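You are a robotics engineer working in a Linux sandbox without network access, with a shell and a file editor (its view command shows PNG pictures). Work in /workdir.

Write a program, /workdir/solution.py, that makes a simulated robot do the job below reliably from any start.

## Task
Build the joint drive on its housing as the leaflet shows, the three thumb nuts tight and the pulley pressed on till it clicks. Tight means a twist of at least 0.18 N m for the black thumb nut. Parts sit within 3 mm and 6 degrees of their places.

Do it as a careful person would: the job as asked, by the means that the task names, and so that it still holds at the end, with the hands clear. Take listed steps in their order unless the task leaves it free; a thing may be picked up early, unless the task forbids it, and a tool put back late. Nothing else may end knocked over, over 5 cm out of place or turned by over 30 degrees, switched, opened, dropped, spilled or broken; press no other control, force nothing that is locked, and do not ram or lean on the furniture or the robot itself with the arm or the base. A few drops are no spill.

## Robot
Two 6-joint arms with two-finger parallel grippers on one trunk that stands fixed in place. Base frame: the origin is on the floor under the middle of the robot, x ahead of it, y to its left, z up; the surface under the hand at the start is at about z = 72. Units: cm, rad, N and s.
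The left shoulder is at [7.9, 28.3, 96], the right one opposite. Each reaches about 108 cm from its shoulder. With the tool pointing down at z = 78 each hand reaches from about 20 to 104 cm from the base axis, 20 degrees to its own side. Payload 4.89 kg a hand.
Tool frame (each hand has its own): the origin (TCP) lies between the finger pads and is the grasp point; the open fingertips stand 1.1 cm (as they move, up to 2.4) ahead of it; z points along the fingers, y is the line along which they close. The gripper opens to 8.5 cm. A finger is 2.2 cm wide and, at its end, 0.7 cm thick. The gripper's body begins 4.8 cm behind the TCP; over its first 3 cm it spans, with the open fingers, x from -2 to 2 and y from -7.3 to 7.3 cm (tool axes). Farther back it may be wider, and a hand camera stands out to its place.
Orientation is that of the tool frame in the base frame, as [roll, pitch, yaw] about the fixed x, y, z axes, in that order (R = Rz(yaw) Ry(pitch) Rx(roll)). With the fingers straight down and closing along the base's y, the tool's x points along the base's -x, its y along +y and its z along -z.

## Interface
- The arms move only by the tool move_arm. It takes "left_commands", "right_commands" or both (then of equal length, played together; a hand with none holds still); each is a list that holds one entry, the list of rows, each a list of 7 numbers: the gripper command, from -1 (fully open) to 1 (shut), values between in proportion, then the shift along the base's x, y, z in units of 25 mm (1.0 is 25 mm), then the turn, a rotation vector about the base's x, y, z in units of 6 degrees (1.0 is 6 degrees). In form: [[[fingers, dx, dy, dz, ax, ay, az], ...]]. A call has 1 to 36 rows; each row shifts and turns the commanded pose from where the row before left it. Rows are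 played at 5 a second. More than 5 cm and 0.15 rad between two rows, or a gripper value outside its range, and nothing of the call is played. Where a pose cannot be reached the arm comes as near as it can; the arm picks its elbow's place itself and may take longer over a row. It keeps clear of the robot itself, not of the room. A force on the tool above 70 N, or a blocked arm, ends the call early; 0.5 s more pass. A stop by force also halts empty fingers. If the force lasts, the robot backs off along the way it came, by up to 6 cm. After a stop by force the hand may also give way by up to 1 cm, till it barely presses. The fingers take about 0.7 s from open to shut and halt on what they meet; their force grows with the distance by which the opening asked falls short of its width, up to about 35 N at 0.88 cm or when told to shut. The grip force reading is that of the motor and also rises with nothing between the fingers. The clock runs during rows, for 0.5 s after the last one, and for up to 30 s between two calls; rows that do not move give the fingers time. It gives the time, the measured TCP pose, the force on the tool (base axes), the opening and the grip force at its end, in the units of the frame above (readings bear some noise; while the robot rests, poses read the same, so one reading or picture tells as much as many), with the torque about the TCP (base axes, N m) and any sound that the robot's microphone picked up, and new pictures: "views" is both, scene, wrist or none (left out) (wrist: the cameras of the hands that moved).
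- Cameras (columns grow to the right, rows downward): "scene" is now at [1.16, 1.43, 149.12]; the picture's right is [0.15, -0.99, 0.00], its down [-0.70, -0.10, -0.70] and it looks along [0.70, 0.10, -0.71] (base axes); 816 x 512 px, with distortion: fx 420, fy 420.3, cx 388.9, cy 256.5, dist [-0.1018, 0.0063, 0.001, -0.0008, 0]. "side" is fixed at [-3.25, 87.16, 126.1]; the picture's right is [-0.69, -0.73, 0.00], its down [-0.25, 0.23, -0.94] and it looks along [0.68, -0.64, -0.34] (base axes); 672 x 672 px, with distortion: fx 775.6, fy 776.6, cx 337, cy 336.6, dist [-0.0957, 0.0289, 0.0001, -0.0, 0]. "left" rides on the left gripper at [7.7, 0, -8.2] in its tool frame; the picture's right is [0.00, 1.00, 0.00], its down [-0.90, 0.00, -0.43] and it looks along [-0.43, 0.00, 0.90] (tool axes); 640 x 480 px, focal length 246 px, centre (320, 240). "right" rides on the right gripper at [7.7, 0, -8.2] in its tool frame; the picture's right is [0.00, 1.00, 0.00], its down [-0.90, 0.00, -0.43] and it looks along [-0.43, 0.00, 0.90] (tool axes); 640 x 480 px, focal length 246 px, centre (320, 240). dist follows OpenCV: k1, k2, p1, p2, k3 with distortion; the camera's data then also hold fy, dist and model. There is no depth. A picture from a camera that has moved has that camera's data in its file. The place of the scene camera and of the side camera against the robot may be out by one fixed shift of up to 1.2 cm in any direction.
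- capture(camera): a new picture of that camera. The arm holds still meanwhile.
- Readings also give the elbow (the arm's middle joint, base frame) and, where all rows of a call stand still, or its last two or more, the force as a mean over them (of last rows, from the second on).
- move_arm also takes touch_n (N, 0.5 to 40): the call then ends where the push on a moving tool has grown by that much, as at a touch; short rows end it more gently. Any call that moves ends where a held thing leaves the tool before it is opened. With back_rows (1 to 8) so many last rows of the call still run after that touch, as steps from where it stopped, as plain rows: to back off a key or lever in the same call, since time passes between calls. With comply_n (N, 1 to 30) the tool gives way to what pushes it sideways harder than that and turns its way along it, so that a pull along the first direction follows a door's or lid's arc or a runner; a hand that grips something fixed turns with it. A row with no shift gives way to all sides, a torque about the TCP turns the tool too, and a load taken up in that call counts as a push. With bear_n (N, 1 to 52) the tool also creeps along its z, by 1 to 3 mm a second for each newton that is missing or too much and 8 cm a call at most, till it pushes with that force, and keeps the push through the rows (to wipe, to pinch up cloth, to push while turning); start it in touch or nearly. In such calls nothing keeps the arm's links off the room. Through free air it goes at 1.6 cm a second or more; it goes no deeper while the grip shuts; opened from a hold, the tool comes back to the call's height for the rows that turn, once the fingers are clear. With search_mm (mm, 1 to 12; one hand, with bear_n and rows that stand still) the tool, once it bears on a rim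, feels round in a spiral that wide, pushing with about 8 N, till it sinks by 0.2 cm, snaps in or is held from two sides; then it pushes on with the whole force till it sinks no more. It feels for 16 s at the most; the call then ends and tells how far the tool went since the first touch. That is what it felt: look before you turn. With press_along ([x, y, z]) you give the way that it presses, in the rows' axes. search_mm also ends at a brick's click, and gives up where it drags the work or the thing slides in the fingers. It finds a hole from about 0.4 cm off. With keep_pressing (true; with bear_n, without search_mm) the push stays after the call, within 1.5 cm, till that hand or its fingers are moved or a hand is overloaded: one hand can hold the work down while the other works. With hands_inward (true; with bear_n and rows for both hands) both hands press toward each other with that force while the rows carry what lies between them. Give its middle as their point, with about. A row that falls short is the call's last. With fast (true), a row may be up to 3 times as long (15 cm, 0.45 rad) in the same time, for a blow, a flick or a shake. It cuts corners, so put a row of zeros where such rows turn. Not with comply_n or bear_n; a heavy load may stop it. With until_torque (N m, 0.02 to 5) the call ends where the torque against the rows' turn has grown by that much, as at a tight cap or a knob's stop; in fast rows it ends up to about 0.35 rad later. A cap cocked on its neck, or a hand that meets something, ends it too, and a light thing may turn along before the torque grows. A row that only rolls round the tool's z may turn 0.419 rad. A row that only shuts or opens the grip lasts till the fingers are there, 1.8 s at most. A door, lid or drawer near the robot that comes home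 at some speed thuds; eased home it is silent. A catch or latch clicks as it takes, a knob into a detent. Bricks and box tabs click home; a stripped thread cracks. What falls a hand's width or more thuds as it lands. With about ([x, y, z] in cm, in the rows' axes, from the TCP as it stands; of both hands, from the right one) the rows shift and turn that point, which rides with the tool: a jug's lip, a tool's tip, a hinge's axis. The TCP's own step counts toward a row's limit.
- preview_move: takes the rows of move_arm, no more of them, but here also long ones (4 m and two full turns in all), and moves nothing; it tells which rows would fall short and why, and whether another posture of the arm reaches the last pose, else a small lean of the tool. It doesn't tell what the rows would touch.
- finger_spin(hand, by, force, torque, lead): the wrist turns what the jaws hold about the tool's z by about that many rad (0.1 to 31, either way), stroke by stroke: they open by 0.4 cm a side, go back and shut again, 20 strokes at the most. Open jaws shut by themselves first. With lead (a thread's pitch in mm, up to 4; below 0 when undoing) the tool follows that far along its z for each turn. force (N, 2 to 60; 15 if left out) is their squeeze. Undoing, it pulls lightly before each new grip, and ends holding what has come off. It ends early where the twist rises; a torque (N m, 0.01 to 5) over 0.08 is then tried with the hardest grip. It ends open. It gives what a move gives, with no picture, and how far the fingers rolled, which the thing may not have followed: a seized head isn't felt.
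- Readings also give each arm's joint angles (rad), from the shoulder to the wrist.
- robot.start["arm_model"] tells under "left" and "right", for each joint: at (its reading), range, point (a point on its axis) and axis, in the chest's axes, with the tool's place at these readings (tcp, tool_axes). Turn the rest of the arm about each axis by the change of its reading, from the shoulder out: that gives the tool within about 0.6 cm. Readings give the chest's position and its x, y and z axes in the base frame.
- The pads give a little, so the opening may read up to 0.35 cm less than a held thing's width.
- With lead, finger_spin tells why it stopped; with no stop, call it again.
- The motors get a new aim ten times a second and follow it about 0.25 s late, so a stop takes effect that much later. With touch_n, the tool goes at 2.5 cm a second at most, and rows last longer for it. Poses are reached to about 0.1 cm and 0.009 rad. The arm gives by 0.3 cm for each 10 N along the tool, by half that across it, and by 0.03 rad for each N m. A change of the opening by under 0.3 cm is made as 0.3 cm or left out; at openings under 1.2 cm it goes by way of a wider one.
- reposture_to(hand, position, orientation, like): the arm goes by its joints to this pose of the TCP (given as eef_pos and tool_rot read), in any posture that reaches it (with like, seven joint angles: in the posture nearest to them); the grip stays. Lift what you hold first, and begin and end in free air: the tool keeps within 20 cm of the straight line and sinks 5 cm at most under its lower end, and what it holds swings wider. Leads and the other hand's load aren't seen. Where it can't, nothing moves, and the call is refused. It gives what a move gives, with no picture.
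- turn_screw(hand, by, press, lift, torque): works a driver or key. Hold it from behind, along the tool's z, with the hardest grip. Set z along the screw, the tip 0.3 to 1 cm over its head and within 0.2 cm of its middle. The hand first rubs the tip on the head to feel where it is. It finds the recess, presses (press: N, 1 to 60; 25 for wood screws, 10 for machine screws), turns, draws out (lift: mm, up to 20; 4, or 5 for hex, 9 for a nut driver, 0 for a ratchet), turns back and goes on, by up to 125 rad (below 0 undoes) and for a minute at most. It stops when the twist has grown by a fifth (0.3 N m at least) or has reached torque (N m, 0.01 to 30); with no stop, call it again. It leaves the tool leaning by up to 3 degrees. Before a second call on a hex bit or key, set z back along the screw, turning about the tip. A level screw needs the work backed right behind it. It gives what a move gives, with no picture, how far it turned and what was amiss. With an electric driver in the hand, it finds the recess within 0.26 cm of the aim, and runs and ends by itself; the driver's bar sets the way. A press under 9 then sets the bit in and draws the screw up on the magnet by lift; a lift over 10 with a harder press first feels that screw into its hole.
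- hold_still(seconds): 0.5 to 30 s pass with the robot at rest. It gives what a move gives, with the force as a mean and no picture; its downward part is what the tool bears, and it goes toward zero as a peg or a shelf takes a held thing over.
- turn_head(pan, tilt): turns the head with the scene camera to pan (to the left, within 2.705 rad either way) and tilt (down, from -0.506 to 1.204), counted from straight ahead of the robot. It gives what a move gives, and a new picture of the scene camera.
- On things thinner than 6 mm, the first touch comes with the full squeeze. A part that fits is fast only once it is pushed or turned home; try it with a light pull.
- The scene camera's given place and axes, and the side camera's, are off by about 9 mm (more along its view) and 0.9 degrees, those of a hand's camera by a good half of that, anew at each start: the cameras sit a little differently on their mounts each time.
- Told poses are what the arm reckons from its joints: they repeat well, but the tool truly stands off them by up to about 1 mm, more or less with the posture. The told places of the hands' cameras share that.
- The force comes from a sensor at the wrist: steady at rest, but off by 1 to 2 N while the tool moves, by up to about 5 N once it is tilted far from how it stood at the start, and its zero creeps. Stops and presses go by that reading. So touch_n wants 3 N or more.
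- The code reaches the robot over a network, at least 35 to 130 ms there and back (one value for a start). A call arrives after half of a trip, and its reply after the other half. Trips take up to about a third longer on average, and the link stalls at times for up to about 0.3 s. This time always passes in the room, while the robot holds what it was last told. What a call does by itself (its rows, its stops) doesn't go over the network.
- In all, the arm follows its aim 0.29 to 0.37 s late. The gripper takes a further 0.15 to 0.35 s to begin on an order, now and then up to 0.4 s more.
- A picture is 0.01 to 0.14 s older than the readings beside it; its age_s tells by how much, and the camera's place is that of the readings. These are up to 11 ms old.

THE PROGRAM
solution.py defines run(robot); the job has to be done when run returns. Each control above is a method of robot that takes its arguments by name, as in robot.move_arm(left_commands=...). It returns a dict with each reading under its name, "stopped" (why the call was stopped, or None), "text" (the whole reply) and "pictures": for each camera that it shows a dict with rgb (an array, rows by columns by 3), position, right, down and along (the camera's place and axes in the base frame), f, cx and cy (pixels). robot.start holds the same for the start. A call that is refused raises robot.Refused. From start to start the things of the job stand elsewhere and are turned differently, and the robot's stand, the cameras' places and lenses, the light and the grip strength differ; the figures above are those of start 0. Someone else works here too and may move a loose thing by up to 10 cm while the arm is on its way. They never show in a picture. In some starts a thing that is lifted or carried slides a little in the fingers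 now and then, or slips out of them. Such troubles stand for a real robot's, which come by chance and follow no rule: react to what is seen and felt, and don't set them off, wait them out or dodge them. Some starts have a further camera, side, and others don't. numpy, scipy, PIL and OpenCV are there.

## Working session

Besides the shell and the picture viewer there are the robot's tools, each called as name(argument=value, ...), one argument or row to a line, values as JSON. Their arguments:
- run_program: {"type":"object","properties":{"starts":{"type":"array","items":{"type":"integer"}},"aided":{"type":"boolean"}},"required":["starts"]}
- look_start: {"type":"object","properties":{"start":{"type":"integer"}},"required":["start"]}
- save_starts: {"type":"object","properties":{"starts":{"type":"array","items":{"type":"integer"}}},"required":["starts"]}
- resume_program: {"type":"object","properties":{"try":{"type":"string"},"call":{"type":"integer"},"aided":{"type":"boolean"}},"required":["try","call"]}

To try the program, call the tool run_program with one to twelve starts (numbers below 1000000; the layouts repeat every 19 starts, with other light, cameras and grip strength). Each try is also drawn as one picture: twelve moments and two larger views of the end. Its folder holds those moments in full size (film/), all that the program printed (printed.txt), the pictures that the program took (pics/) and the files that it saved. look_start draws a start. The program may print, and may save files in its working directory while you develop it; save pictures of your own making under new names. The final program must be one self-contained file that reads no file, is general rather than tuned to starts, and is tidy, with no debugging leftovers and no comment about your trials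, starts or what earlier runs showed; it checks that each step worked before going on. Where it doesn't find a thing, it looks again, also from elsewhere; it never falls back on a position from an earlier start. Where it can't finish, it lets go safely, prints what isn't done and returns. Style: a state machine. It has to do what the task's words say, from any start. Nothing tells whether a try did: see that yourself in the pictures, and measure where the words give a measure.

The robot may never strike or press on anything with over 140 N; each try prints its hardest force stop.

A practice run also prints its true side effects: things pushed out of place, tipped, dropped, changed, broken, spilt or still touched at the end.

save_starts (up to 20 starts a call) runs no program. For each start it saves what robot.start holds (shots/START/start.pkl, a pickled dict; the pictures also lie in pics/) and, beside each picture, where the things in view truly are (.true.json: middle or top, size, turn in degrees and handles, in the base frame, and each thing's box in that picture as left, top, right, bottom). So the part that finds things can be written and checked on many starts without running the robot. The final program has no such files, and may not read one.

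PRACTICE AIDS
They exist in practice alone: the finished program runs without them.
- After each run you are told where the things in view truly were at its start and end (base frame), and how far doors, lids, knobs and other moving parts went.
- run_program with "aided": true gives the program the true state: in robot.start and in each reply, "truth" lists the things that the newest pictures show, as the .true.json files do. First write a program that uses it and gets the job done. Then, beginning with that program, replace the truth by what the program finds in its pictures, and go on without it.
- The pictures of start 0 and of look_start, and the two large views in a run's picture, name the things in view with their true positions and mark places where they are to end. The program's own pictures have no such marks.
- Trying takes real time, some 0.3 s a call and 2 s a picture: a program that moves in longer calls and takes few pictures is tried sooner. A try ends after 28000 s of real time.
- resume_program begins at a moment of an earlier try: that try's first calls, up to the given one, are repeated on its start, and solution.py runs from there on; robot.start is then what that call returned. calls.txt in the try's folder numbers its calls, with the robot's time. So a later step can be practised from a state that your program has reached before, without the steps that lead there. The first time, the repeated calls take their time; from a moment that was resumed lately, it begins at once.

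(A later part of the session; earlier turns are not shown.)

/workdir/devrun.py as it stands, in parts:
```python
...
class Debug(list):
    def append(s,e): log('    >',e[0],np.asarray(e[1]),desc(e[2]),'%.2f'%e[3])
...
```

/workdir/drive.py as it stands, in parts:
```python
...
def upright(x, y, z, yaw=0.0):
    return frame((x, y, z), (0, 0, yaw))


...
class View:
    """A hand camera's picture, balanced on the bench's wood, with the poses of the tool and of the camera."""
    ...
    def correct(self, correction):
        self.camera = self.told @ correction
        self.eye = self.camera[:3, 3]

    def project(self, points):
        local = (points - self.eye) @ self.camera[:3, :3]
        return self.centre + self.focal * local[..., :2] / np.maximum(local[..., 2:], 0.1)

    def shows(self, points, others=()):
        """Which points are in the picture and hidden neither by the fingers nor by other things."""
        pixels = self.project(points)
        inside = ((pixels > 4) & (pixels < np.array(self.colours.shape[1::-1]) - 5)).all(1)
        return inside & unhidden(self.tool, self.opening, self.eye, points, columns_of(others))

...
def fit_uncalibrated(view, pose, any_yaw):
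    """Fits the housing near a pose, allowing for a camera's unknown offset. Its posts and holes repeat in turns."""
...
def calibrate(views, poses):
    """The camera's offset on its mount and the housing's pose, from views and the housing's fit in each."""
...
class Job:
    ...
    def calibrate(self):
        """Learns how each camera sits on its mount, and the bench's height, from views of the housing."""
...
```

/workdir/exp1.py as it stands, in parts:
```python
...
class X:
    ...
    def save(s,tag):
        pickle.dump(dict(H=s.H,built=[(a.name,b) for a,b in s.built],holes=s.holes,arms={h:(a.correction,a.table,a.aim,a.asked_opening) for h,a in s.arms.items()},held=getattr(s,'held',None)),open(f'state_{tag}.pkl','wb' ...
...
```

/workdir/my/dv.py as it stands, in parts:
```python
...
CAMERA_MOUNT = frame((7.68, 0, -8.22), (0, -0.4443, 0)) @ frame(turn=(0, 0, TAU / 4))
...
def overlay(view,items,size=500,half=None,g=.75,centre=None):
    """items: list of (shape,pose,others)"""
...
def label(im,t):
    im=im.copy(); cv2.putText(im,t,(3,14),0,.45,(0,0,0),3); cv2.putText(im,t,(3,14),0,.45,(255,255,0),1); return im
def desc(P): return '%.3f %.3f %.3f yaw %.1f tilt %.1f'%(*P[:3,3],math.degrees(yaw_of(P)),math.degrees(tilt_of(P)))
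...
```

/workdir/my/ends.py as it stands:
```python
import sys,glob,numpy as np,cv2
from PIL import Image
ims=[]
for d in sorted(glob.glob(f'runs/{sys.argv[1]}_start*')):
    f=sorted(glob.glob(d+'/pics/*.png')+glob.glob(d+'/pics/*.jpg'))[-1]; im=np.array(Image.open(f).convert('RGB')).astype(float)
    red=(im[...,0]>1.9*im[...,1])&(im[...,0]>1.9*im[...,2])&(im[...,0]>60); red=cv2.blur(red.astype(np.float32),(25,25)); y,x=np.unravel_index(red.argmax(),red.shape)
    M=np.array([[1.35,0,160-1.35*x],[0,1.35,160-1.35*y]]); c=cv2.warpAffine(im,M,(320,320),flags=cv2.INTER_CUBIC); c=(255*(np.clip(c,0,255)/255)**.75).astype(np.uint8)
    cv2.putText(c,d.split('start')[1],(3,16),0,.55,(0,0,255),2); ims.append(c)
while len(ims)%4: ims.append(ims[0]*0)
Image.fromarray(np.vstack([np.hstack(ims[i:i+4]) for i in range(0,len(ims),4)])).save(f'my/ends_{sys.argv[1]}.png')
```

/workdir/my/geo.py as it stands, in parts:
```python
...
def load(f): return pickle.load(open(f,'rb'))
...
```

run_program(
  starts=[1019,1020,1021,1022,1023,1024,1025,1030,1031,1032,1033,1035],
)

```text
start 1019: the program ran to its end; ended at 870 s after 408 calls; force stops 0; side effects: none; picture: runs/042_start1019/film.png
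truly, at the start (base frame, cm): drive housing middle [82.3, 5.3, 76.6], turned -167.0 degrees; brass cam middle [66.6, 4.1, 72.5], turned 13.0 degrees; ball bearing middle [67.1, -14.3, 72.5], turned 24.0 degrees; orange lobed disc middle [91.9, -19.0, 73.1], turned -159.0 degrees; steel pin middle [70.7, 36.4, 73.2], turned 49.0 degrees; steel pin middle [61.3, 18.4, 73.2], turned -93.0 degrees; steel pin middle [80.6, 16.0, 73.2], turned -23.0 degrees; steel pin middle [81.7, -9.5, 73.2], turned -4.0 degrees; steel pin middle [64.0, 21.9, 73.2], turned -128.0 degrees; steel pin middle [72.7, 15.1, 73.2], turned -76.0 degrees; steel pin middle [71.0, 5.0, 73.2], turned -170.0 degrees; blue output flange middle [81.8, -18.7, 74.1], turned -169.0 degrees; white cover middle [85.7, 31.4, 72.9], turned -109.0 degrees; black thumb nut middle [64.6, -6.0, 73.0], turned -17.0 degrees; black thumb nut middle [90.2, -10.8, 73.0], turned 124.0 degrees; black thumb nut middle [59.4, -11.5, 73.0], turned -110.0 degrees
truly, at the end (base frame, cm): drive housing middle [82.3, 5.2, 76.6], turned -173.0 degrees; brass cam middle [81.9, 5.9, 78.0], turned -172.0 degrees; ball bearing middle [81.9, 5.9, 78.0], turned 22.0 degrees; orange lobed disc middle [81.9, 5.9, 78.6], turned -173.0 degrees; steel pin middle [82.6, 9.9, 77.9], turned 31.0 degrees; steel pin middle [78.2, 5.5, 77.9], turned -120.0 degrees; steel pin middle [80.2, 2.6, 77.9], turned -25.0 degrees; steel pin middle [83.6, 2.2, 77.9], turned -71.0 degrees; steel pin middle [79.3, 8.7, 77.9], turned -94.0 degrees; steel pin middle [86.0, 4.7, 77.9], turned -77.0 degrees; steel pin middle [85.6, 8.1, 77.9], turned -108.0 degrees; blue output flange middle [82.2, 5.9, 80.6], turned -173.0 degrees; white cover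 middle [82.4, 4.5, 80.6], turned -173.0 degrees; black thumb nut middle [77.0, 8.1, 81.4], turned -31.0 degrees; black thumb nut middle [83.0, 0.3, 81.4], turned 90.0 degrees; black thumb nut middle [86.8, 9.4, 81.4], turned -120.0 degrees
cam mounted
bearing mounted
pin mounted
pin mounted
pin mounted
pin mounted
pin mounted
pin mounted
pin mounted
disc mounted
flange mounted
cover mounted
nut mounted
nut mounted
nut mounted
nut tightened to 0.40 N m
nut tightened to 0.33 N m
nut tightened to 0.36 N m
pulley mounted
the joint drive is built

start 1020: the program ran to its end; ended at 832 s after 404 calls; force stops 0; side effects: none; picture: runs/042_start1020/film.png
truly, at the start (base frame, cm): drive housing middle [77.9, 7.6, 76.6], turned -96.0 degrees; brass cam middle [66.6, 23.5, 72.5], turned 148.0 degrees; ball bearing middle [87.4, -5.1, 72.5], turned -83.0 degrees; orange lobed disc middle [77.6, -5.3, 73.1], turned 31.0 degrees; steel pin middle [87.0, 9.1, 73.2], turned 59.0 degrees; steel pin middle [68.4, 18.8, 73.2], turned 9.0 degrees; steel pin middle [62.6, 20.0, 73.2], turned -58.0 degrees; steel pin middle [65.7, 38.8, 73.2], turned -29.0 degrees; steel pin middle [60.5, 8.5, 73.2], turned -19.0 degrees; steel pin middle [64.8, 12.3, 73.2], turned -89.0 degrees; steel pin middle [91.0, 37.9, 73.2], turned 25.0 degrees; blue output flange middle [88.2, -21.2, 74.1], turned -22.0 degrees; white cover middle [87.4, 25.4, 72.9], turned 117.0 degrees; black thumb nut middle [75.8, 18.0, 73.0], turned -72.0 degrees; black thumb nut middle [71.9, -27.9, 73.0], turned 75.0 degrees; black thumb nut middle [65.5, -27.3, 73.0], turned -120.0 degrees
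truly, at the end (base frame, cm): drive housing middle [77.8, 7.7, 76.6], turned -101.0 degrees; brass cam middle [77.1, 7.5, 78.0], turned -100.0 degrees; orange lobed disc middle [77.1, 7.5, 78.6], turned 19.0 degrees; steel pin middle [79.7, 4.8, 77.9], turned 36.0 degrees; steel pin middle [73.6, 6.0, 77.9], turned -50.0 degrees; steel pin middle [76.4, 3.9, 77.9], turned -53.0 degrees; steel pin middle [73.4, 9.4, 77.9], turned -68.0 degrees; steel pin middle [81.1, 8.0, 77.9], turned -41.0 degrees; steel pin middle [76.1, 11.7, 77.9], turned -135.0 degrees; steel pin middle [79.5, 11.1, 77.9], turned 14.0 degrees; blue output flange middle [77.1, 7.8, 80.6], turned 19.0 degrees; white cover middle [76.2, 6.7, 80.6], turned 140.0 degrees; black thumb nut middle [82.7, 6.8, 81.4], turned -28.0 degrees; black thumb nut middle [73.4, 3.5, 81.4], turned 54.0 degrees; black thumb nut middle [75.2, 13.2, 81.4], turned -116.0 degrees; red pulley middle [77.1, 7.8, 82.4], turned -141.0 degrees
cam mounted
bearing mounted
pin mounted
pin mounted
pin mounted
pin mounted
pin mounted
pin mounted
pin mounted
disc mounted
flange mounted
cover mounted
nut mounted
nut mounted
nut mounted
nut tightened to 0.31 N m
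nut tightened to 0.34 N m
nut tightened to 0.32 N m
pulley mounted
the joint drive is built

start 1021: the program ran to its end; ended at 934 s after 469 calls; force stops 0; side effects: none; picture: runs/042_start1021/film.png
truly, at the start (base frame, cm): drive housing middle [82.4, -1.2, 76.6], turned 90.0 degrees; brass cam middle [92.8, -24.7, 72.5], turned 169.0 degrees; ball bearing middle [71.8, -24.6, 72.5], turned 110.0 degrees; orange lobed disc middle [97.8, -15.5, 73.1], turned 84.0 degrees; steel pin middle [74.2, -8.7, 73.2], turned 82.0 degrees; steel pin middle [86.8, -14.7, 73.2], turned 90.0 degrees; steel pin middle [70.5, 8.8, 73.2], turned 63.0 degrees; steel pin middle [82.6, 36.2, 73.2], turned -91.0 degrees; steel pin middle [72.0, 0.1, 73.2], turned -152.0 degrees; steel pin middle [63.9, 12.7, 73.2], turned 6.0 degrees; steel pin middle [66.1, 8.7, 73.2], turned -63.0 degrees; blue output flange middle [87.3, -33.5, 74.1], turned 157.0 degrees; white cover middle [90.7, 15.2, 72.9], turned -167.0 degrees; black thumb nut middle [79.1, -13.0, 73.0], turned -39.0 degrees; black thumb nut middle [66.4, -24.7, 73.0], turned -139.0 degrees; black thumb nut middle [68.1, -5.6, 73.0], turned -36.0 degrees
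truly, at the end (base frame, cm): drive housing middle [77.6, 5.9, 76.6], turned 110.0 degrees; brass cam middle [78.2, 6.4, 78.0], turned 111.0 degrees; ball bearing middle [78.2, 6.4, 78.0], turned 127.0 degrees; orange lobed disc middle [78.2, 6.4, 78.6], turned 109.0 degrees; steel pin middle [77.9, 2.1, 77.9], turned 85.0 degrees; steel pin middle [74.5, 7.4, 77.9], turned 97.0 degrees; steel pin middle [77.0, 9.9, 77.9], turned 98.0 degrees; steel pin middle [80.4, 9.5, 77.9], turned 52.0 degrees; steel pin middle [82.3, 6.6, 77.9], turned 171.0 degrees; steel pin middle [75.0, 3.9, 77.9], turned -15.0 degrees; steel pin middle [81.2, 3.3, 77.9], turned -126.0 degrees; blue output flange middle [78.3, 6.1, 80.6], turned 169.0 degrees; white cover middle [79.4, 5.2, 80.6], turned -130.0 degrees; black thumb nut middle [82.7, 2.5, 81.4], turned -68.0 degrees; black thumb nut middle [73.0, 4.2, 81.4], turned -173.0 degrees; black thumb nut middle [79.3, 11.7, 81.4], turned -66.0 degrees
setback: the housing slipped out of the fingers
cam mounted
bearing mounted
pin mounted
pin mounted
pin mounted
pin mounted
pin mounted
pin mounted
pin mounted
disc mounted
flange mounted
cover mounted
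nut mounted
nut mounted
nut mounted
nut tightened to 0.30 N m
nut tightened to 0.32 N m
nut tightened to 0.32 N m
pulley mounted
the joint drive is built

start 1022: the program ran to its end; ended at 912 s after 459 calls; force stops 0; side effects: none; picture: runs/042_start1022/film.png
truly, at the start (base frame, cm): drive housing middle [73.6, -4.7, 76.6], turned -65.0 degrees; brass cam middle [58.9, 7.5, 72.5], turned -49.0 degrees; ball bearing middle [86.8, -22.8, 72.5], turned -177.0 degrees; orange lobed disc middle [55.8, -31.5, 73.1], turned -178.0 degrees; steel pin middle [84.7, -1.5, 73.2], turned -172.0 degrees; steel pin middle [84.5, 3.0, 73.2], turned 60.0 degrees; steel pin middle [64.4, 10.0, 73.2], turned -3.0 degrees; steel pin middle [70.0, 6.8, 73.2], turned -177.0 degrees; steel pin middle [59.4, 12.7, 73.2], turned 174.0 degrees; steel pin middle [88.3, -6.2, 73.2], turned 25.0 degrees; steel pin middle [59.8, -1.0, 73.2], turned -78.0 degrees; blue output flange middle [75.2, -35.6, 74.1], turned -25.0 degrees; white cover middle [79.7, 19.0, 72.9], turned -110.0 degrees; black thumb nut middle [88.8, -0.5, 73.0], turned 165.0 degrees; black thumb nut middle [70.1, -17.1, 73.0], turned -125.0 degrees; black thumb nut middle [85.9, -17.4, 73.0], turned 73.0 degrees
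truly, at the end (base frame, cm): drive housing middle [73.6, -4.9, 76.6], turned -69.0 degrees; brass cam middle [73.0, -5.5, 78.0], turned -69.0 degrees; ball bearing middle [73.0, -5.5, 78.0], turned -139.0 degrees; orange lobed disc middle [73.0, -5.5, 78.6], turned 171.0 degrees; steel pin middle [68.9, -5.8, 77.9], turned -179.0 degrees; steel pin middle [70.9, -8.6, 77.9], turned -2.0 degrees; steel pin middle [70.0, -2.5, 77.9], turned -63.0 degrees; steel pin middle [74.3, -8.9, 77.9], turned 173.0 degrees; steel pin middle [76.2, -3.0, 77.9], turned 152.0 degrees; steel pin middle [76.7, -6.4, 77.9], turned 18.0 degrees; steel pin middle [73.2, -1.2, 77.9], turned -87.0 degrees; blue output flange middle [72.9, -5.2, 80.6], turned -9.0 degrees; white cover middle [72.7, -6.6, 80.6], turned 171.0 degrees; black thumb nut middle [68.4, -1.6, 81.4], turned 134.0 degrees; black thumb nut middle [72.0, -10.8, 81.4], turned -131.0 degrees; black thumb nut middle [78.2, -3.1, 81.4], turned 49.0 degrees
cam mounted
bearing mounted
pin mounted
pin mounted
pin mounted
pin mounted
pin mounted
pin mounted
pin mounted
disc mounted
flange mounted
setback: the cover has slid in the fingers
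cover mounted
nut mounted
setback: the nut isn't between the fingers
nut mounted
nut mounted
nut tightened to 0.34 N m
nut tightened to 0.32 N m
nut tightened to 0.32 N m
pulley mounted
the joint drive is built

start 1023: the program ran to its end; ended at 1093 s after 559 calls; force stops 0; side effects: none; picture: runs/042_start1023/film.png
truly, at the start (base frame, cm): drive housing middle [80.8, -1.4, 76.6], turned 63.0 degrees; brass cam middle [72.1, -16.9, 72.5], turned -180.0 degrees; ball bearing middle [67.2, 3.2, 72.5], turned 162.0 degrees; orange lobed disc middle [81.5, -25.8, 73.1], turned -157.0 degrees; steel pin middle [94.4, 8.2, 73.2], turned 86.0 degrees; steel pin middle [79.3, -15.2, 73.2], turned -152.0 degrees; steel pin middle [66.0, -1.6, 73.2], turned 59.0 degrees; steel pin middle [70.7, -4.9, 73.2], turned 77.0 degrees; steel pin middle [72.5, 9.7, 73.2], turned -135.0 degrees; steel pin middle [59.8, 6.7, 73.2], turned 52.0 degrees; steel pin middle [78.4, 18.5, 73.2], turned 4.0 degrees; blue output flange middle [74.1, -38.2, 74.1], turned -59.0 degrees; white cover middle [91.1, 23.2, 72.9], turned -94.0 degrees; black thumb nut middle [84.4, -34.7, 73.0], turned -169.0 degrees; black thumb nut middle [84.4, -14.6, 73.0], turned -19.0 degrees; black thumb nut middle [62.0, -13.3, 73.0], turned -42.0 degrees
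truly, at the end (base frame, cm): drive housing middle [76.3, 1.8, 76.6], turned 66.0 degrees; brass cam middle [77.1, 1.8, 78.0], turned 66.0 degrees; ball bearing middle [77.1, 1.7, 78.0], turned 123.0 degrees; orange lobed disc middle [77.1, 1.7, 78.6], turned -174.0 degrees; steel pin middle [77.2, -2.5, 77.9], turned -125.0 degrees; steel pin middle [75.2, 5.1, 77.9], turned -138.0 degrees; steel pin middle [73.1, 2.3, 77.9], turned -17.0 degrees; steel pin middle [78.6, 5.1, 77.9], turned 54.0 degrees; steel pin middle [80.2, -0.9, 77.9], turned -112.0 degrees; steel pin middle [80.9, 2.5, 77.9], turned 76.0 degrees; steel pin middle [74.0, -1.1, 77.9], turned -4.0 degrees; blue output flange middle [77.0, 1.5, 80.6], turned -53.0 degrees; white cover middle [78.1, 2.3, 80.6], turned -54.0 degrees; black thumb nut middle [81.6, 4.8, 81.4], turned -171.0 degrees; black thumb nut middle [77.6, -4.2, 81.4], turned -36.0 degrees; black thumb nut middle [71.8, 3.8, 81.4], turned -77.0 degrees
cam mounted
bearing mounted
pin mounted
pin mounted
pin mounted
pin mounted
pin mounted
pin mounted
setback: the pin slipped out of the fingers
pin mounted
disc mounted
flange mounted
cover mounted
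setback: the nut has slid in the fingers
nut mounted
setback: the nut isn't between the fingers
nut mounted
setback: the nut has slid in the fingers
setback: the nut met something before it stood
nut mounted
nut tightened to 0.40 N m
nut tightened to 0.33 N m
nut tightened to 0.37 N m
pulley mounted
the joint drive is built

start 1024: the program ran to its end; ended at 964 s after 477 calls; force stops 0; side effects: none; picture: runs/042_start1024/film.png
truly, at the start (base frame, cm): drive housing middle [77.1, 5.8, 76.6], turned -15.0 degrees; brass cam middle [89.5, -13.9, 72.5], turned 92.0 degrees; ball bearing middle [91.7, -5.5, 72.5], turned 179.0 degrees; orange lobed disc middle [89.2, -29.0, 73.1], turned 178.0 degrees; steel pin middle [62.8, 26.9, 73.2], turned 3.0 degrees; steel pin middle [66.6, 19.0, 73.2], turned 12.0 degrees; steel pin middle [62.4, 16.9, 73.2], turned -37.0 degrees; steel pin middle [79.7, 25.2, 73.2], turned 117.0 degrees; steel pin middle [78.5, 16.4, 73.2], turned -86.0 degrees; steel pin middle [63.9, 31.2, 73.2], turned -131.0 degrees; steel pin middle [59.9, 11.6, 73.2], turned -107.0 degrees; blue output flange middle [82.2, -6.7, 74.1], turned 4.0 degrees; white cover middle [88.2, 31.9, 72.9], turned 94.0 degrees; black thumb nut middle [84.5, 18.8, 73.0], turned -55.0 degrees; black thumb nut middle [91.4, 14.6, 73.0], turned 166.0 degrees; black thumb nut middle [66.7, -5.9, 73.0], turned 79.0 degrees
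truly, at the end (base frame, cm): drive housing middle [77.1, 5.9, 76.6], turned -18.0 degrees; brass cam middle [77.2, 5.1, 78.0], turned -18.0 degrees; ball bearing middle [77.2, 5.1, 78.0], turned -159.0 degrees; orange lobed disc middle [77.2, 5.1, 78.6], turned -137.0 degrees; steel pin middle [72.9, 4.6, 77.9], turned 23.0 degrees; steel pin middle [80.2, 7.4, 77.9], turned -16.0 degrees; steel pin middle [80.7, 4.0, 77.9], turned -92.0 degrees; steel pin middle [74.0, 7.9, 77.9], turned 100.0 degrees; steel pin middle [74.9, 1.7, 77.9], turned -72.0 degrees; steel pin middle [78.3, 1.4, 77.9], turned -161.0 degrees; steel pin middle [77.2, 9.2, 77.9], turned -45.0 degrees; blue output flange middle [76.9, 5.2, 80.6], turned -17.0 degrees; white cover middle [75.6, 4.8, 80.6], turned 102.0 degrees; black thumb nut middle [78.6, 10.6, 81.4], turned -115.0 degrees; black thumb nut middle [71.3, 4.0, 81.4], turned 111.0 degrees; black thumb nut middle [80.7, 1.0, 81.4], turned 58.0 degrees
cam mounted
bearing mounted
pin mounted
pin mounted
pin mounted
pin mounted
pin mounted
pin mounted
pin mounted
disc mounted
flange mounted
setback: the cover isn't between the fingers
cover mounted
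nut mounted
nut mounted
nut mounted
nut tightened to 0.38 N m
nut tightened to 0.34 N m
nut tightened to 0.31 N m
pulley mounted
the joint drive is built

start 1025: the program ran to its end; ended at 957 s after 475 calls; force stops 0; side effects: none; picture: runs/042_start1025/film.png
truly, at the start (base frame, cm): drive housing middle [79.9, 5.0, 76.6], turned -90.0 degrees; brass cam middle [63.5, 8.8, 72.5], turned 162.0 degrees; ball bearing middle [95.7, -9.3, 72.5], turned 53.0 degrees; orange lobed disc middle [81.3, -9.4, 73.1], turned 40.0 degrees; steel pin middle [77.7, 21.5, 73.2], turned -61.0 degrees; steel pin middle [63.2, 17.1, 73.2], turned -34.0 degrees; steel pin middle [79.7, 13.6, 73.2], turned -104.0 degrees; steel pin middle [70.7, 35.4, 73.2], turned -164.0 degrees; steel pin middle [69.3, 10.9, 73.2], turned -156.0 degrees; steel pin middle [90.2, 2.0, 73.2], turned 87.0 degrees; steel pin middle [62.5, 2.4, 73.2], turned -17.0 degrees; blue output flange middle [85.8, -21.3, 74.1], turned -74.0 degrees; white cover middle [87.8, 27.6, 72.9], turned 44.0 degrees; black thumb nut middle [76.3, -25.5, 73.0], turned -123.0 degrees; black thumb nut middle [60.1, -11.6, 73.0], turned 73.0 degrees; black thumb nut middle [94.8, -25.3, 73.0], turned -96.0 degrees
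truly, at the end (base frame, cm): drive housing middle [79.8, 5.3, 76.6], turned -90.0 degrees; brass cam middle [79.0, 5.0, 78.0], turned -90.0 degrees; ball bearing middle [79.0, 5.0, 78.0], turned 65.0 degrees; orange lobed disc middle [79.1, 5.0, 78.6], turned 30.0 degrees; steel pin middle [82.2, 2.8, 77.9], turned -75.0 degrees; steel pin middle [75.9, 2.8, 77.9], turned -83.0 degrees; steel pin middle [75.2, 6.2, 77.9], turned 169.0 degrees; steel pin middle [80.8, 8.9, 77.9], turned -177.0 degrees; steel pin middle [79.0, 1.3, 77.9], turned -146.0 degrees; steel pin middle [83.0, 6.2, 77.9], turned 76.0 degrees; steel pin middle [77.3, 8.9, 77.9], turned -26.0 degrees; blue output flange middle [79.1, 5.3, 80.6], turned -31.0 degrees; white cover middle [78.3, 6.6, 80.6], turned 30.0 degrees; black thumb nut middle [76.2, 0.4, 81.4], turned -124.0 degrees; black thumb nut middle [84.8, 5.3, 81.4], turned 65.0 degrees; black thumb nut middle [76.2, 10.2, 81.4], turned -114.0 degrees
cam mounted
bearing mounted
pin mounted
pin mounted
pin mounted
pin mounted
pin mounted
pin mounted
pin mounted
disc mounted
flange mounted
cover mounted
nut mounted
nut mounted
nut mounted
nut tightened to 0.38 N m
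nut tightened to 0.31 N m
nut tightened to 0.36 N m
pulley mounted
the joint drive is built

start 1030: the program ran to its end; ended at 1030 s after 520 calls; force stops 0; side effects: none; picture: runs/042_start1030/film.png
truly, at the start (base frame, cm): drive housing middle [81.7, 5.5, 76.6], turned -88.0 degrees; brass cam middle [78.5, 15.5, 72.5], turned -52.0 degrees; ball bearing middle [68.5, 23.8, 72.5], turned -5.0 degrees; orange lobed disc middle [94.0, -17.9, 73.1], turned 141.0 degrees; steel pin middle [70.3, 16.1, 73.2], turned 164.0 degrees; steel pin middle [73.9, 16.6, 73.2], turned 64.0 degrees; steel pin middle [96.8, 25.0, 73.2], turned 118.0 degrees; steel pin middle [63.7, 5.9, 73.2], turned -4.0 degrees; steel pin middle [74.1, 19.4, 73.2], turned -71.0 degrees; steel pin middle [65.8, 31.0, 73.2], turned -33.0 degrees; steel pin middle [66.5, 19.3, 73.2], turned 93.0 degrees; blue output flange middle [77.9, -9.5, 74.1], turned 20.0 degrees; white cover middle [86.3, 45.8, 72.9], turned 2.0 degrees; black thumb nut middle [84.0, 17.9, 73.0], turned -79.0 degrees; black thumb nut middle [97.1, -5.7, 73.0], turned -7.0 degrees; black thumb nut middle [91.5, 21.9, 73.0], turned -146.0 degrees
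truly, at the end (base frame, cm): drive housing middle [81.7, 5.5, 76.6], turned -95.0 degrees; brass cam middle [80.9, 5.2, 78.0], turned -93.0 degrees; ball bearing middle [80.9, 5.3, 78.0], turned -37.0 degrees; orange lobed disc middle [80.9, 5.3, 78.6], turned 146.0 degrees; steel pin middle [80.6, 1.6, 77.9], turned 130.0 degrees; steel pin middle [77.6, 3.3, 77.9], turned -19.0 degrees; steel pin middle [82.9, 9.0, 77.9], turned 116.0 degrees; steel pin middle [77.1, 6.7, 77.9], turned -13.0 degrees; steel pin middle [83.8, 2.8, 77.9], turned -12.0 degrees; steel pin middle [84.8, 6.1, 77.9], turned -63.0 degrees; steel pin middle [79.5, 9.3, 77.9], turned 6.0 degrees; blue output flange middle [80.9, 5.5, 80.6], turned 25.0 degrees; white cover middle [80.3, 6.8, 80.6], turned 25.0 degrees; black thumb nut middle [77.7, 0.8, 81.4], turned -130.0 degrees; black thumb nut middle [78.5, 10.7, 81.4], turned -32.0 degrees; black thumb nut middle [86.6, 5.0, 81.4], turned 162.0 degrees
cam mounted
bearing mounted
pin mounted
pin mounted
pin mounted
pin mounted
pin mounted
pin mounted
pin mounted
disc mounted
flange mounted
cover mounted
nut mounted
setback: the nut has slid in the fingers
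nut mounted
nut mounted
nut tightened to 0.39 N m
nut tightened to 0.35 N m
nut tightened to 0.33 N m
pulley mounted
the joint drive is built

start 1031: the program ran to its end; ended at 814 s after 407 calls; force stops 0; side effects: none; picture: runs/042_start1031/film.png
truly, at the start (base frame, cm): drive housing middle [74.9, 10.0, 76.6], turned -90.0 degrees; brass cam middle [54.3, -18.4, 72.5], turned 40.0 degrees; ball bearing middle [81.3, -2.2, 72.5], turned 94.0 degrees; orange lobed disc middle [90.3, 17.0, 73.1], turned 114.0 degrees; steel pin middle [67.8, 43.7, 73.2], turned 86.0 degrees; steel pin middle [87.8, 25.1, 73.2], turned 92.0 degrees; steel pin middle [76.2, 0.0, 73.2], turned -139.0 degrees; steel pin middle [65.3, 15.8, 73.2], turned 172.0 degrees; steel pin middle [73.6, 26.3, 73.2], turned -117.0 degrees; steel pin middle [70.0, 18.6, 73.2], turned 36.0 degrees; steel pin middle [79.0, 26.5, 73.2], turned 71.0 degrees; blue output flange middle [84.9, -19.0, 74.1], turned 47.0 degrees; white cover middle [80.5, 36.4, 72.9], turned -74.0 degrees; black thumb nut middle [64.5, -3.3, 73.0], turned -82.0 degrees; black thumb nut middle [89.2, 6.3, 73.0], turned 83.0 degrees; black thumb nut middle [73.7, -32.8, 73.0], turned -26.0 degrees
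truly, at the end (base frame, cm): drive housing middle [74.9, 9.9, 76.6], turned -92.0 degrees; brass cam middle [74.2, 9.7, 78.0], turned -93.0 degrees; ball bearing middle [74.2, 9.6, 78.0], turned 93.0 degrees; orange lobed disc middle [74.2, 9.7, 78.6], turned 88.0 degrees; steel pin middle [74.0, 6.0, 77.9], turned 69.0 degrees; steel pin middle [72.6, 13.6, 77.9], turned 39.0 degrees; steel pin middle [78.1, 10.7, 77.9], turned -123.0 degrees; steel pin middle [71.0, 7.6, 77.9], turned 120.0 degrees; steel pin middle [76.0, 13.5, 77.9], turned -132.0 degrees; steel pin middle [77.2, 7.4, 77.9], turned 68.0 degrees; steel pin middle [70.3, 11.0, 77.9], turned 56.0 degrees; blue output flange middle [74.2, 10.0, 80.6], turned 89.0 degrees; white cover middle [75.6, 9.9, 80.6], turned -92.0 degrees; black thumb nut middle [71.5, 15.0, 81.4], turned -117.0 degrees; black thumb nut middle [79.9, 9.7, 81.4], turned 59.0 degrees; black thumb nut middle [71.2, 5.1, 81.4], turned -29.0 degrees
cam mounted
bearing mounted
pin mounted
pin mounted
pin mounted
pin mounted
pin mounted
pin mounted
pin mounted
disc mounted
flange mounted
cover mounted
nut mounted
nut mounted
nut mounted
nut tightened to 0.38 N m
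nut tightened to 0.28 N m
nut tightened to 0.41 N m
pulley mounted
the joint drive is built

start 1032: the program ran to its end; ended at 916 s after 442 calls; force stops 0; side effects: none; picture: runs/042_start1032/film.png
truly, at the start (base frame, cm): drive housing middle [82.6, -15.3, 76.6], turned -45.0 degrees; brass cam middle [80.9, 10.8, 72.5], turned -95.0 degrees; ball bearing middle [65.5, 4.8, 72.5], turned 22.0 degrees; orange lobed disc middle [94.0, -34.1, 73.1], turned -117.0 degrees; steel pin middle [87.3, 11.2, 73.2], turned 61.0 degrees; steel pin middle [76.8, 5.0, 73.2], turned -121.0 degrees; steel pin middle [74.2, 33.9, 73.2], turned 138.0 degrees; steel pin middle [82.7, 5.2, 73.2], turned 147.0 degrees; steel pin middle [61.9, 21.4, 73.2], turned -146.0 degrees; steel pin middle [61.0, -4.2, 73.2], turned -16.0 degrees; steel pin middle [74.3, 8.1, 73.2], turned 72.0 degrees; blue output flange middle [67.2, -36.2, 74.1], turned 174.0 degrees; white cover middle [84.3, 26.7, 72.9], turned 127.0 degrees; black thumb nut middle [70.9, -27.0, 73.0], turned 92.0 degrees; black thumb nut middle [68.2, -18.5, 73.0], turned -4.0 degrees; black thumb nut middle [77.6, -40.9, 73.0], turned -114.0 degrees
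truly, at the end (base frame, cm): drive housing middle [77.8, -9.7, 76.6], turned -26.0 degrees; brass cam middle [77.7, -10.5, 78.0], turned -26.0 degrees; ball bearing middle [77.7, -10.6, 78.0], turned 12.0 degrees; orange lobed disc middle [77.7, -10.6, 78.6], turned -86.0 degrees; steel pin middle [78.3, -14.3, 77.9], turned 89.0 degrees; steel pin middle [74.9, -7.3, 77.9], turned -132.0 degrees; steel pin middle [74.9, -13.5, 77.9], turned 112.0 degrees; steel pin middle [73.4, -10.4, 77.9], turned -111.0 degrees; steel pin middle [78.3, -6.5, 77.9], turned -121.0 degrees; steel pin middle [81.0, -12.2, 77.9], turned -98.0 degrees; steel pin middle [81.0, -8.7, 77.9], turned 86.0 degrees; blue output flange middle [77.4, -10.4, 80.6], turned -146.0 degrees; white cover middle [76.0, -10.5, 80.6], turned 94.0 degrees; black thumb nut middle [80.6, -15.1, 81.4], turned 81.0 degrees; black thumb nut middle [71.7, -10.8, 81.4], turned -10.0 degrees; black thumb nut middle [79.9, -5.3, 81.4], turned -135.0 degrees
cam mounted
bearing mounted
pin mounted
pin mounted
pin mounted
pin mounted
pin mounted
pin mounted
pin mounted
disc mounted
setback: the flange has slid in the fingers
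flange mounted
setback: the cover has slid in the fingers
cover mounted
nut mounted
nut mounted
nut mounted
nut tightened to 0.37 N m
nut tightened to 0.32 N m
nut tightened to 0.39 N m
pulley mounted
the joint drive is built

start 1033: the program ran to its end; ended at 873 s after 434 calls; force stops 0; side effects: none; picture: runs/042_start1033/film.png
truly, at the start (base frame, cm): drive housing middle [76.7, 4.3, 76.6], turned -84.0 degrees; brass cam middle [65.5, -9.7, 72.5], turned -137.0 degrees; ball bearing middle [67.7, -15.3, 72.5], turned -14.0 degrees; orange lobed disc middle [87.5, -29.5, 73.1], turned -134.0 degrees; steel pin middle [75.2, 42.7, 73.2], turned -69.0 degrees; steel pin middle [61.7, 20.7, 73.2], turned 140.0 degrees; steel pin middle [64.0, 12.3, 73.2], turned 147.0 degrees; steel pin middle [61.8, -13.3, 73.2], turned 38.0 degrees; steel pin middle [70.5, 14.2, 73.2], turned 145.0 degrees; steel pin middle [73.8, 14.4, 73.2], turned -170.0 degrees; steel pin middle [75.1, -12.3, 73.2], turned 35.0 degrees; blue output flange middle [62.3, 0.8, 74.1], turned 70.0 degrees; white cover middle [84.3, 31.8, 72.9], turned 167.0 degrees; black thumb nut middle [86.4, 4.0, 73.0], turned 4.0 degrees; black thumb nut middle [95.6, -16.2, 73.0], turned 143.0 degrees; black thumb nut middle [90.6, 18.6, 73.0], turned -179.0 degrees
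truly, at the end (base frame, cm): drive housing middle [76.7, 4.4, 76.6], turned -87.0 degrees; brass cam middle [76.0, 4.0, 78.0], turned -86.0 degrees; ball bearing middle [76.0, 4.1, 78.0], turned -6.0 degrees; orange lobed disc middle [76.0, 4.1, 78.6], turned -87.0 degrees; steel pin middle [79.2, 2.0, 77.9], turned -106.0 degrees; steel pin middle [76.2, 0.3, 77.9], turned 158.0 degrees; steel pin middle [73.0, 1.6, 77.9], turned 101.0 degrees; steel pin middle [79.8, 5.4, 77.9], turned 47.0 degrees; steel pin middle [77.5, 8.0, 77.9], turned 152.0 degrees; steel pin middle [72.0, 5.0, 77.9], turned 122.0 degrees; steel pin middle [74.0, 7.8, 77.9], turned 17.0 degrees; blue output flange middle [76.0, 4.3, 80.6], turned 93.0 degrees; white cover middle [75.3, 3.1, 80.6], turned 153.0 degrees; black thumb nut middle [72.8, 9.1, 81.4], turned -60.0 degrees; black thumb nut middle [73.4, -0.8, 81.4], turned 100.0 degrees; black thumb nut middle [81.6, 4.6, 81.4], turned 145.0 degrees
cam mounted
bearing mounted
pin mounted
pin mounted
pin mounted
pin mounted
pin mounted
pin mounted
pin mounted
disc mounted
flange mounted
cover mounted
nut mounted
nut mounted
nut mounted
nut tightened to 0.30 N m
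nut tightened to 0.35 N m
nut tightened to 0.30 N m
pulley mounted
the joint drive is built

start 1035: the program ran to its end; ended at 464 s after 241 calls; force stops 0; side effects: none; picture: runs/042_start1035/film.png
truly, at the start (base frame, cm): drive housing middle [76.1, 7.8, 76.6], turned -46.0 degrees; brass cam middle [68.8, -5.6, 72.5], turned -166.0 degrees; ball bearing middle [82.6, -23.6, 72.5], turned 144.0 degrees; orange lobed disc middle [93.9, -5.4, 73.1], turned -128.0 degrees; steel pin middle [72.9, 21.0, 73.2], turned 56.0 degrees; steel pin middle [59.8, 5.3, 73.2], turned 62.0 degrees; steel pin middle [62.1, 12.8, 73.2], turned 57.0 degrees; steel pin middle [59.4, 21.6, 73.2], turned 120.0 degrees; steel pin middle [64.6, 6.1, 73.2], turned 157.0 degrees; steel pin middle [88.2, 11.5, 73.2], turned -20.0 degrees; steel pin middle [98.0, 4.6, 73.2], turned 81.0 degrees; blue output flange middle [77.4, -14.9, 74.1], turned -88.0 degrees; white cover middle [87.6, 25.1, 72.9], turned 97.0 degrees; black thumb nut middle [74.1, -24.5, 73.0], turned -63.0 degrees; black thumb nut middle [80.8, -5.2, 73.0], turned -176.0 degrees; black thumb nut middle [63.0, -16.7, 73.0], turned 41.0 degrees
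truly, at the end (base frame, cm): drive housing middle [76.1, 7.8, 76.6], turned -46.0 degrees; brass cam middle [75.7, 7.0, 78.0], turned -46.0 degrees; ball bearing middle [81.2, -16.6, 73.0], turned 142.0 degrees; orange lobed disc middle [93.9, -5.4, 73.1], turned -128.0 degrees; steel pin middle [72.9, 21.0, 73.2], turned 56.0 degrees; steel pin middle [59.8, 5.3, 73.2], turned 62.0 degrees; steel pin middle [62.1, 12.8, 73.2], turned 57.0 degrees; steel pin middle [59.4, 21.6, 73.2], turned 120.0 degrees; steel pin middle [64.6, 6.1, 73.2], turned 157.0 degrees; steel pin middle [88.2, 11.5, 73.2], turned -20.0 degrees; steel pin middle [98.0, 4.6, 73.2], turned 81.0 degrees; blue output flange middle [77.4, -14.9, 74.1], turned -87.0 degrees; white cover middle [87.6, 25.1, 72.9], turned 97.0 degrees; black thumb nut middle [74.1, -24.5, 73.0], turned -63.0 degrees; black thumb nut middle [80.8, -5.2, 73.0], turned -176.0 degrees; black thumb nut middle [63.0, -16.7, 73.0], turned 41.0 degrees
cam mounted
setback: the bearing slipped out of the fingers
setback: not found: bearing
setback: no bearing was found that can be taken
setback: no bearing was found that can be taken
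setback: no bearing was found that can be taken
setback: no bearing was found that can be taken
setback: no bearing was found that can be taken
setback: no bearing was found that can be taken
setback: no bearing was found that can be taken
not done: mounting bearing, pin, pin, pin, pin, pin, pin, pin, disc, flange, cover, nut, nut, nut, pulley; tightening 3 nuts
```

```bash
cd /workdir; python3 my/ends.py 042; ls runs/042_start1035 runs/042_start1035/pics | head -120 | tr '\n' ' '; sed -n '40,75p' runs/042_start1035/calls.txt | cut -c1-200; cat runs/042_start1035/pics/$(ls runs/042_start1035/pics | grep json | tail -1) | head -c 900
```

```text
runs/042_start1035: calls.txt film film.png pics printed.txt solution.py  runs/042_start1035/pics: 000_left.json 000_left.png 000_right.json 000_right.png 000_scene.json 000_scene.png 000_side.json 000_side.png 002_left.json 002_left.png 005_left.json 005_left.png 007_left.json 007_left.png 010_left.json 010_left.png 014_right.json 014_right.png 016_right.json 016_right.png 019_right.json 019_right.png 021_right.json 021_right.png 024_right.json 024_right.png 027_right.json 027_right.png 030_right.json 030_right.png 032_right.json 032_right.png 036_left.json 036_left.png 039_left.json 039_left.png 042_left.json 042_left.png 044_left.json 044_left.png 047_left.json 047_left.png 052_left.json 052_left.png 055_left.json 055_left.png 065_left.json 065_left.png 069_right.json 069_right.png 074_right.json 074_right.png 080_right.json 080_right.png 082_right.json 082_right.png 084_right.json 084_right.png 087_right.json 087_right.png 091_left.json 091_left.png 093_left.json 093_left.png 095_left.json 095_left.png 098_left.json 098_left.png 100_left.json 100_left.png 103_left.json 103_left.png 105_left.json 105_left.png 107_left.json 107_left.png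 111_right.json 111_right.png 113_right.json 113_right.png 116_right.json 116_right.png 118_right.json 118_right.png 121_right.json 121_right.png 123_right.json 123_right.png 125_right.json 125_right.png 128_right.json 128_right.png 130_right.json 130_right.png 132_right.json 132_right.png 134_right.json 134_right.png 138_left.json 138_left.png 140_left.json 140_left.png 142_left.json 142_left.png 144_left.json 144_left.png 147_left.json 147_left.png 149_left.json 149_left.png 152_left.json 40 85.0 s capture
41 89.7 s move_arm
42 89.7 s capture
43 91.1 s move_arm
44 93.6 s move_arm
45 94.5 s move_arm
46 95.7 s move_arm
47 98.5 s move_arm
48 99.9 s move_arm
49 101.6 s move_arm
50 101.7 s capture
51 106.4 s move_arm
52 111.0 s move_arm
53 111.1 s capture
54 113.2 s move_arm
55 115.0 s move_arm
56 117.0 s move_arm
57 117.1 s capture
58 119.0 s move_arm
59 120.3 s move_arm
60 122.1 s move_arm
61 125.5 s move_arm
62 125.5 s capture
63 128.3 s move_arm
64 128.4 s capture
65 130.9 s move_arm
66 131.0 s capture
67 133.8 s move_arm
68 133.9 s capture
69 137.7 s move_arm
70 141.2 s move_arm
71 141.3 s capture
72 144.1 s move_arm
73 144.2 s capture
74 146.7 s move_arm
75 146.8 s capture
{"position": [79.14, 0.41, 97.32], "right": [-0.8851, -0.4654, 0.0019], "down": [-0.4189, 0.7987, 0.4319], "along": [-0.2025, 0.3816, -0.9019], "f": 245.9, "cx": 320.0, "cy": 240.0, "age_s": 0.041}
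```

View /workdir/my/ends_042.png

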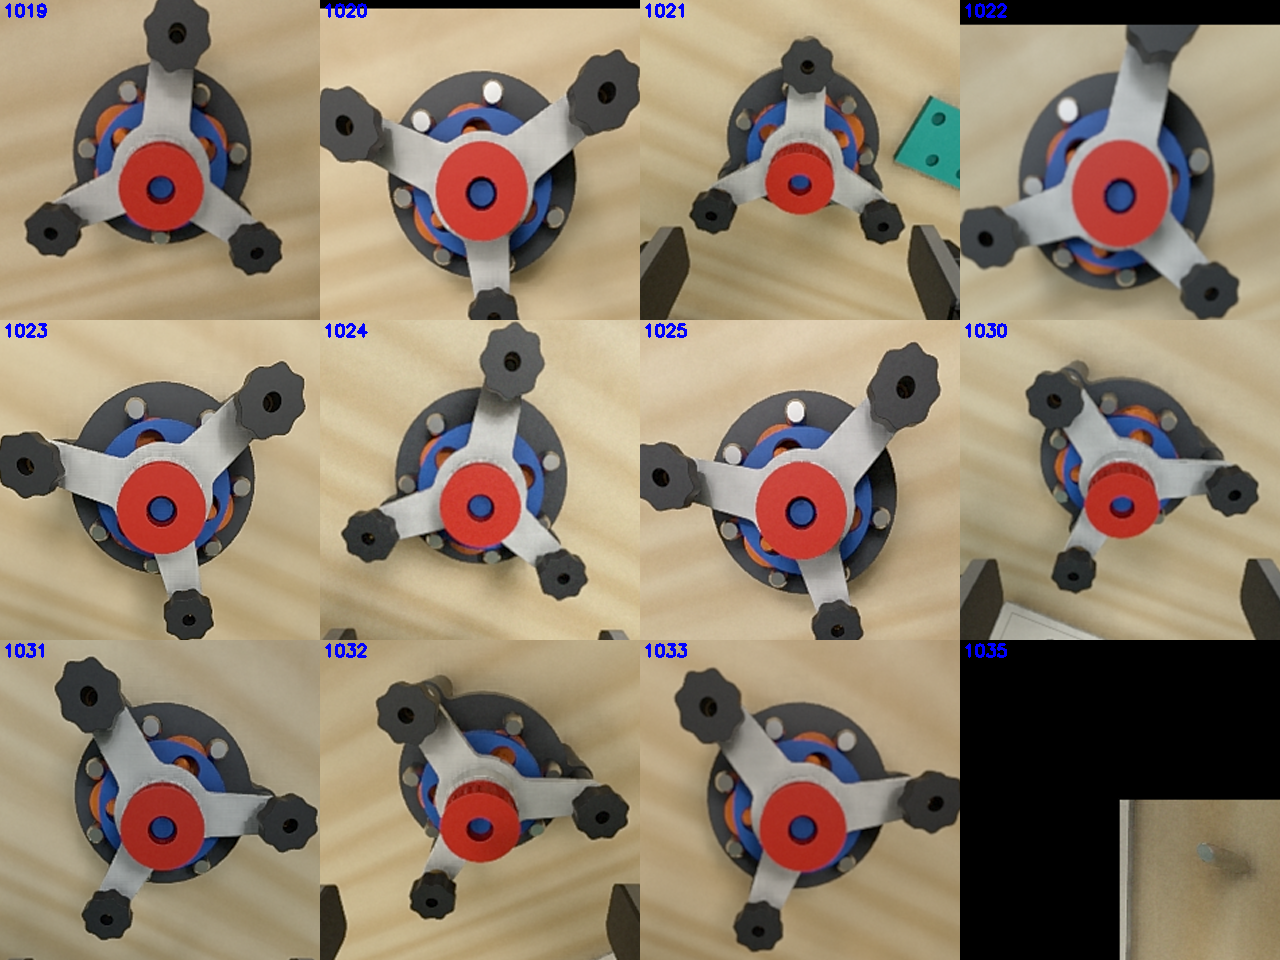

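```bash
cd /workdir; cat > my/t51.py <<'E'
from dv import *
import json
from PIL import Image
D='runs/042_start1035/pics/'
def V(n,c=np.eye(4)):
    f=glob.glob(D+f'{n:03d}_*.json')[0]; j=json.load(open(f)); j['rgb']=np.array(Image.open(f[:-4]+'png').convert('RGB'))
    for k in('position','right','down','along'): j[k]=np.array(j[k])
    v=View(j,CAMERA_MOUNT,8.5,c); v.rgb=j['rgb'].astype(np.float32); v.hand='left' if 'left' in f else 'right'; v.n=n; return v
C={}
for h,ns in(('right',(24,27,30,32)),('left',(36,39,42,44))):
    vs=[V(n) for n in ns]; fits=[]
    for v in vs: fits.append(fit_uncalibrated(v,fits[0].pose if fits else upright(76.3,7.1,72,math.radians(-46)),False))
    C[h],H,e=calibrate(vs,[f.pose for f in fits]); print(h,desc(H),e)
ns=sorted(int(os.path.basename(f)[:3]) for f in glob.glob(D+'*.json')); ns=[n for n in ns if n>=80]
vs=[V(n) for n in ns]
for v in vs: v.correct(C[v.hand])
pickle.dump((vs,H,C),open('my/t51.pkl','wb')); print([(v.n,v.hand[0]) for v in vs])
p=np.array([81.2,-16.6,73.0]); vs=sorted([v for v in vs if v.shows(p[None])[0]],key=lambda v:np.linalg.norm(v.eye-p))[:12]
ims=[label(overlay(v,[],300,45,centre=v.project(p)),str(v.n)) for v in vs]
Image.fromarray(np.vstack([np.hstack(ims[i:i+4]) for i in(0,4,8)]).astype(np.uint8)).save('my/t51.png')
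E
python3 my/t51.py
```

```text
right 75.540 7.244 72.148 yaw -46.3 tilt 0.0 0.18496823814473334
left 75.542 7.283 72.039 yaw -46.0 tilt 0.0 0.13454031306344771
[(80, 'r'), (82, 'r'), (84, 'r'), (87, 'r'), (91, 'l'), (93, 'l'), (95, 'l'), (98, 'l'), (100, 'l'), (103, 'l'), (105, 'l'), (107, 'l'), (111, 'r'), (113, 'r'), (116, 'r'), (118, 'r'), (121, 'r'), (123, 'r'), (125, 'r'), (128, 'r'), (130, 'r'), (132, 'r'), (134, 'r'), (138, 'l'), (140, 'l'), (142, 'l'), (144, 'l'), (147, 'l'), (149, 'l'), (152, 'l'), (154, 'l'), (156, 'l'), (158, 'l'), (161, 'l'), (164, 'r'), (166, 'r'), (168, 'r'), (171, 'r'), (173, 'r'), (175, 'r'), (178, 'r'), (180, 'r'), (182, 'r'), (184, 'r'), (186, 'r'), (190, 'l'), (192, 'l'), (194, 'l'), (196, 'l'), (199, 'l'), (201, 'l'), (203, 'l'), (205, 'l'), (207, 'l'), (210, 'l'), (212, 'l'), (215, 'r'), (217, 'r'), (219, 'r'), (222, 'r'), (224, 'r'), (226, 'r'), (228, 'r'), (231, 'r'), (233, 'r'), (235, 'r'), (237, 'r'), (240, 'l'), (242, 'l'), (245, 'l'), (247, 'l'), (249, 'l'), (251, 'l'), (253, 'l'), (256, 'l'), (258, 'l'), (260, 'l'), (262, 'l'), (265, 'r'), (267, 'r'), (269, 'r'), (272, 'r'), (274, 'r'), (276, 'r'), (278, 'r')]
```

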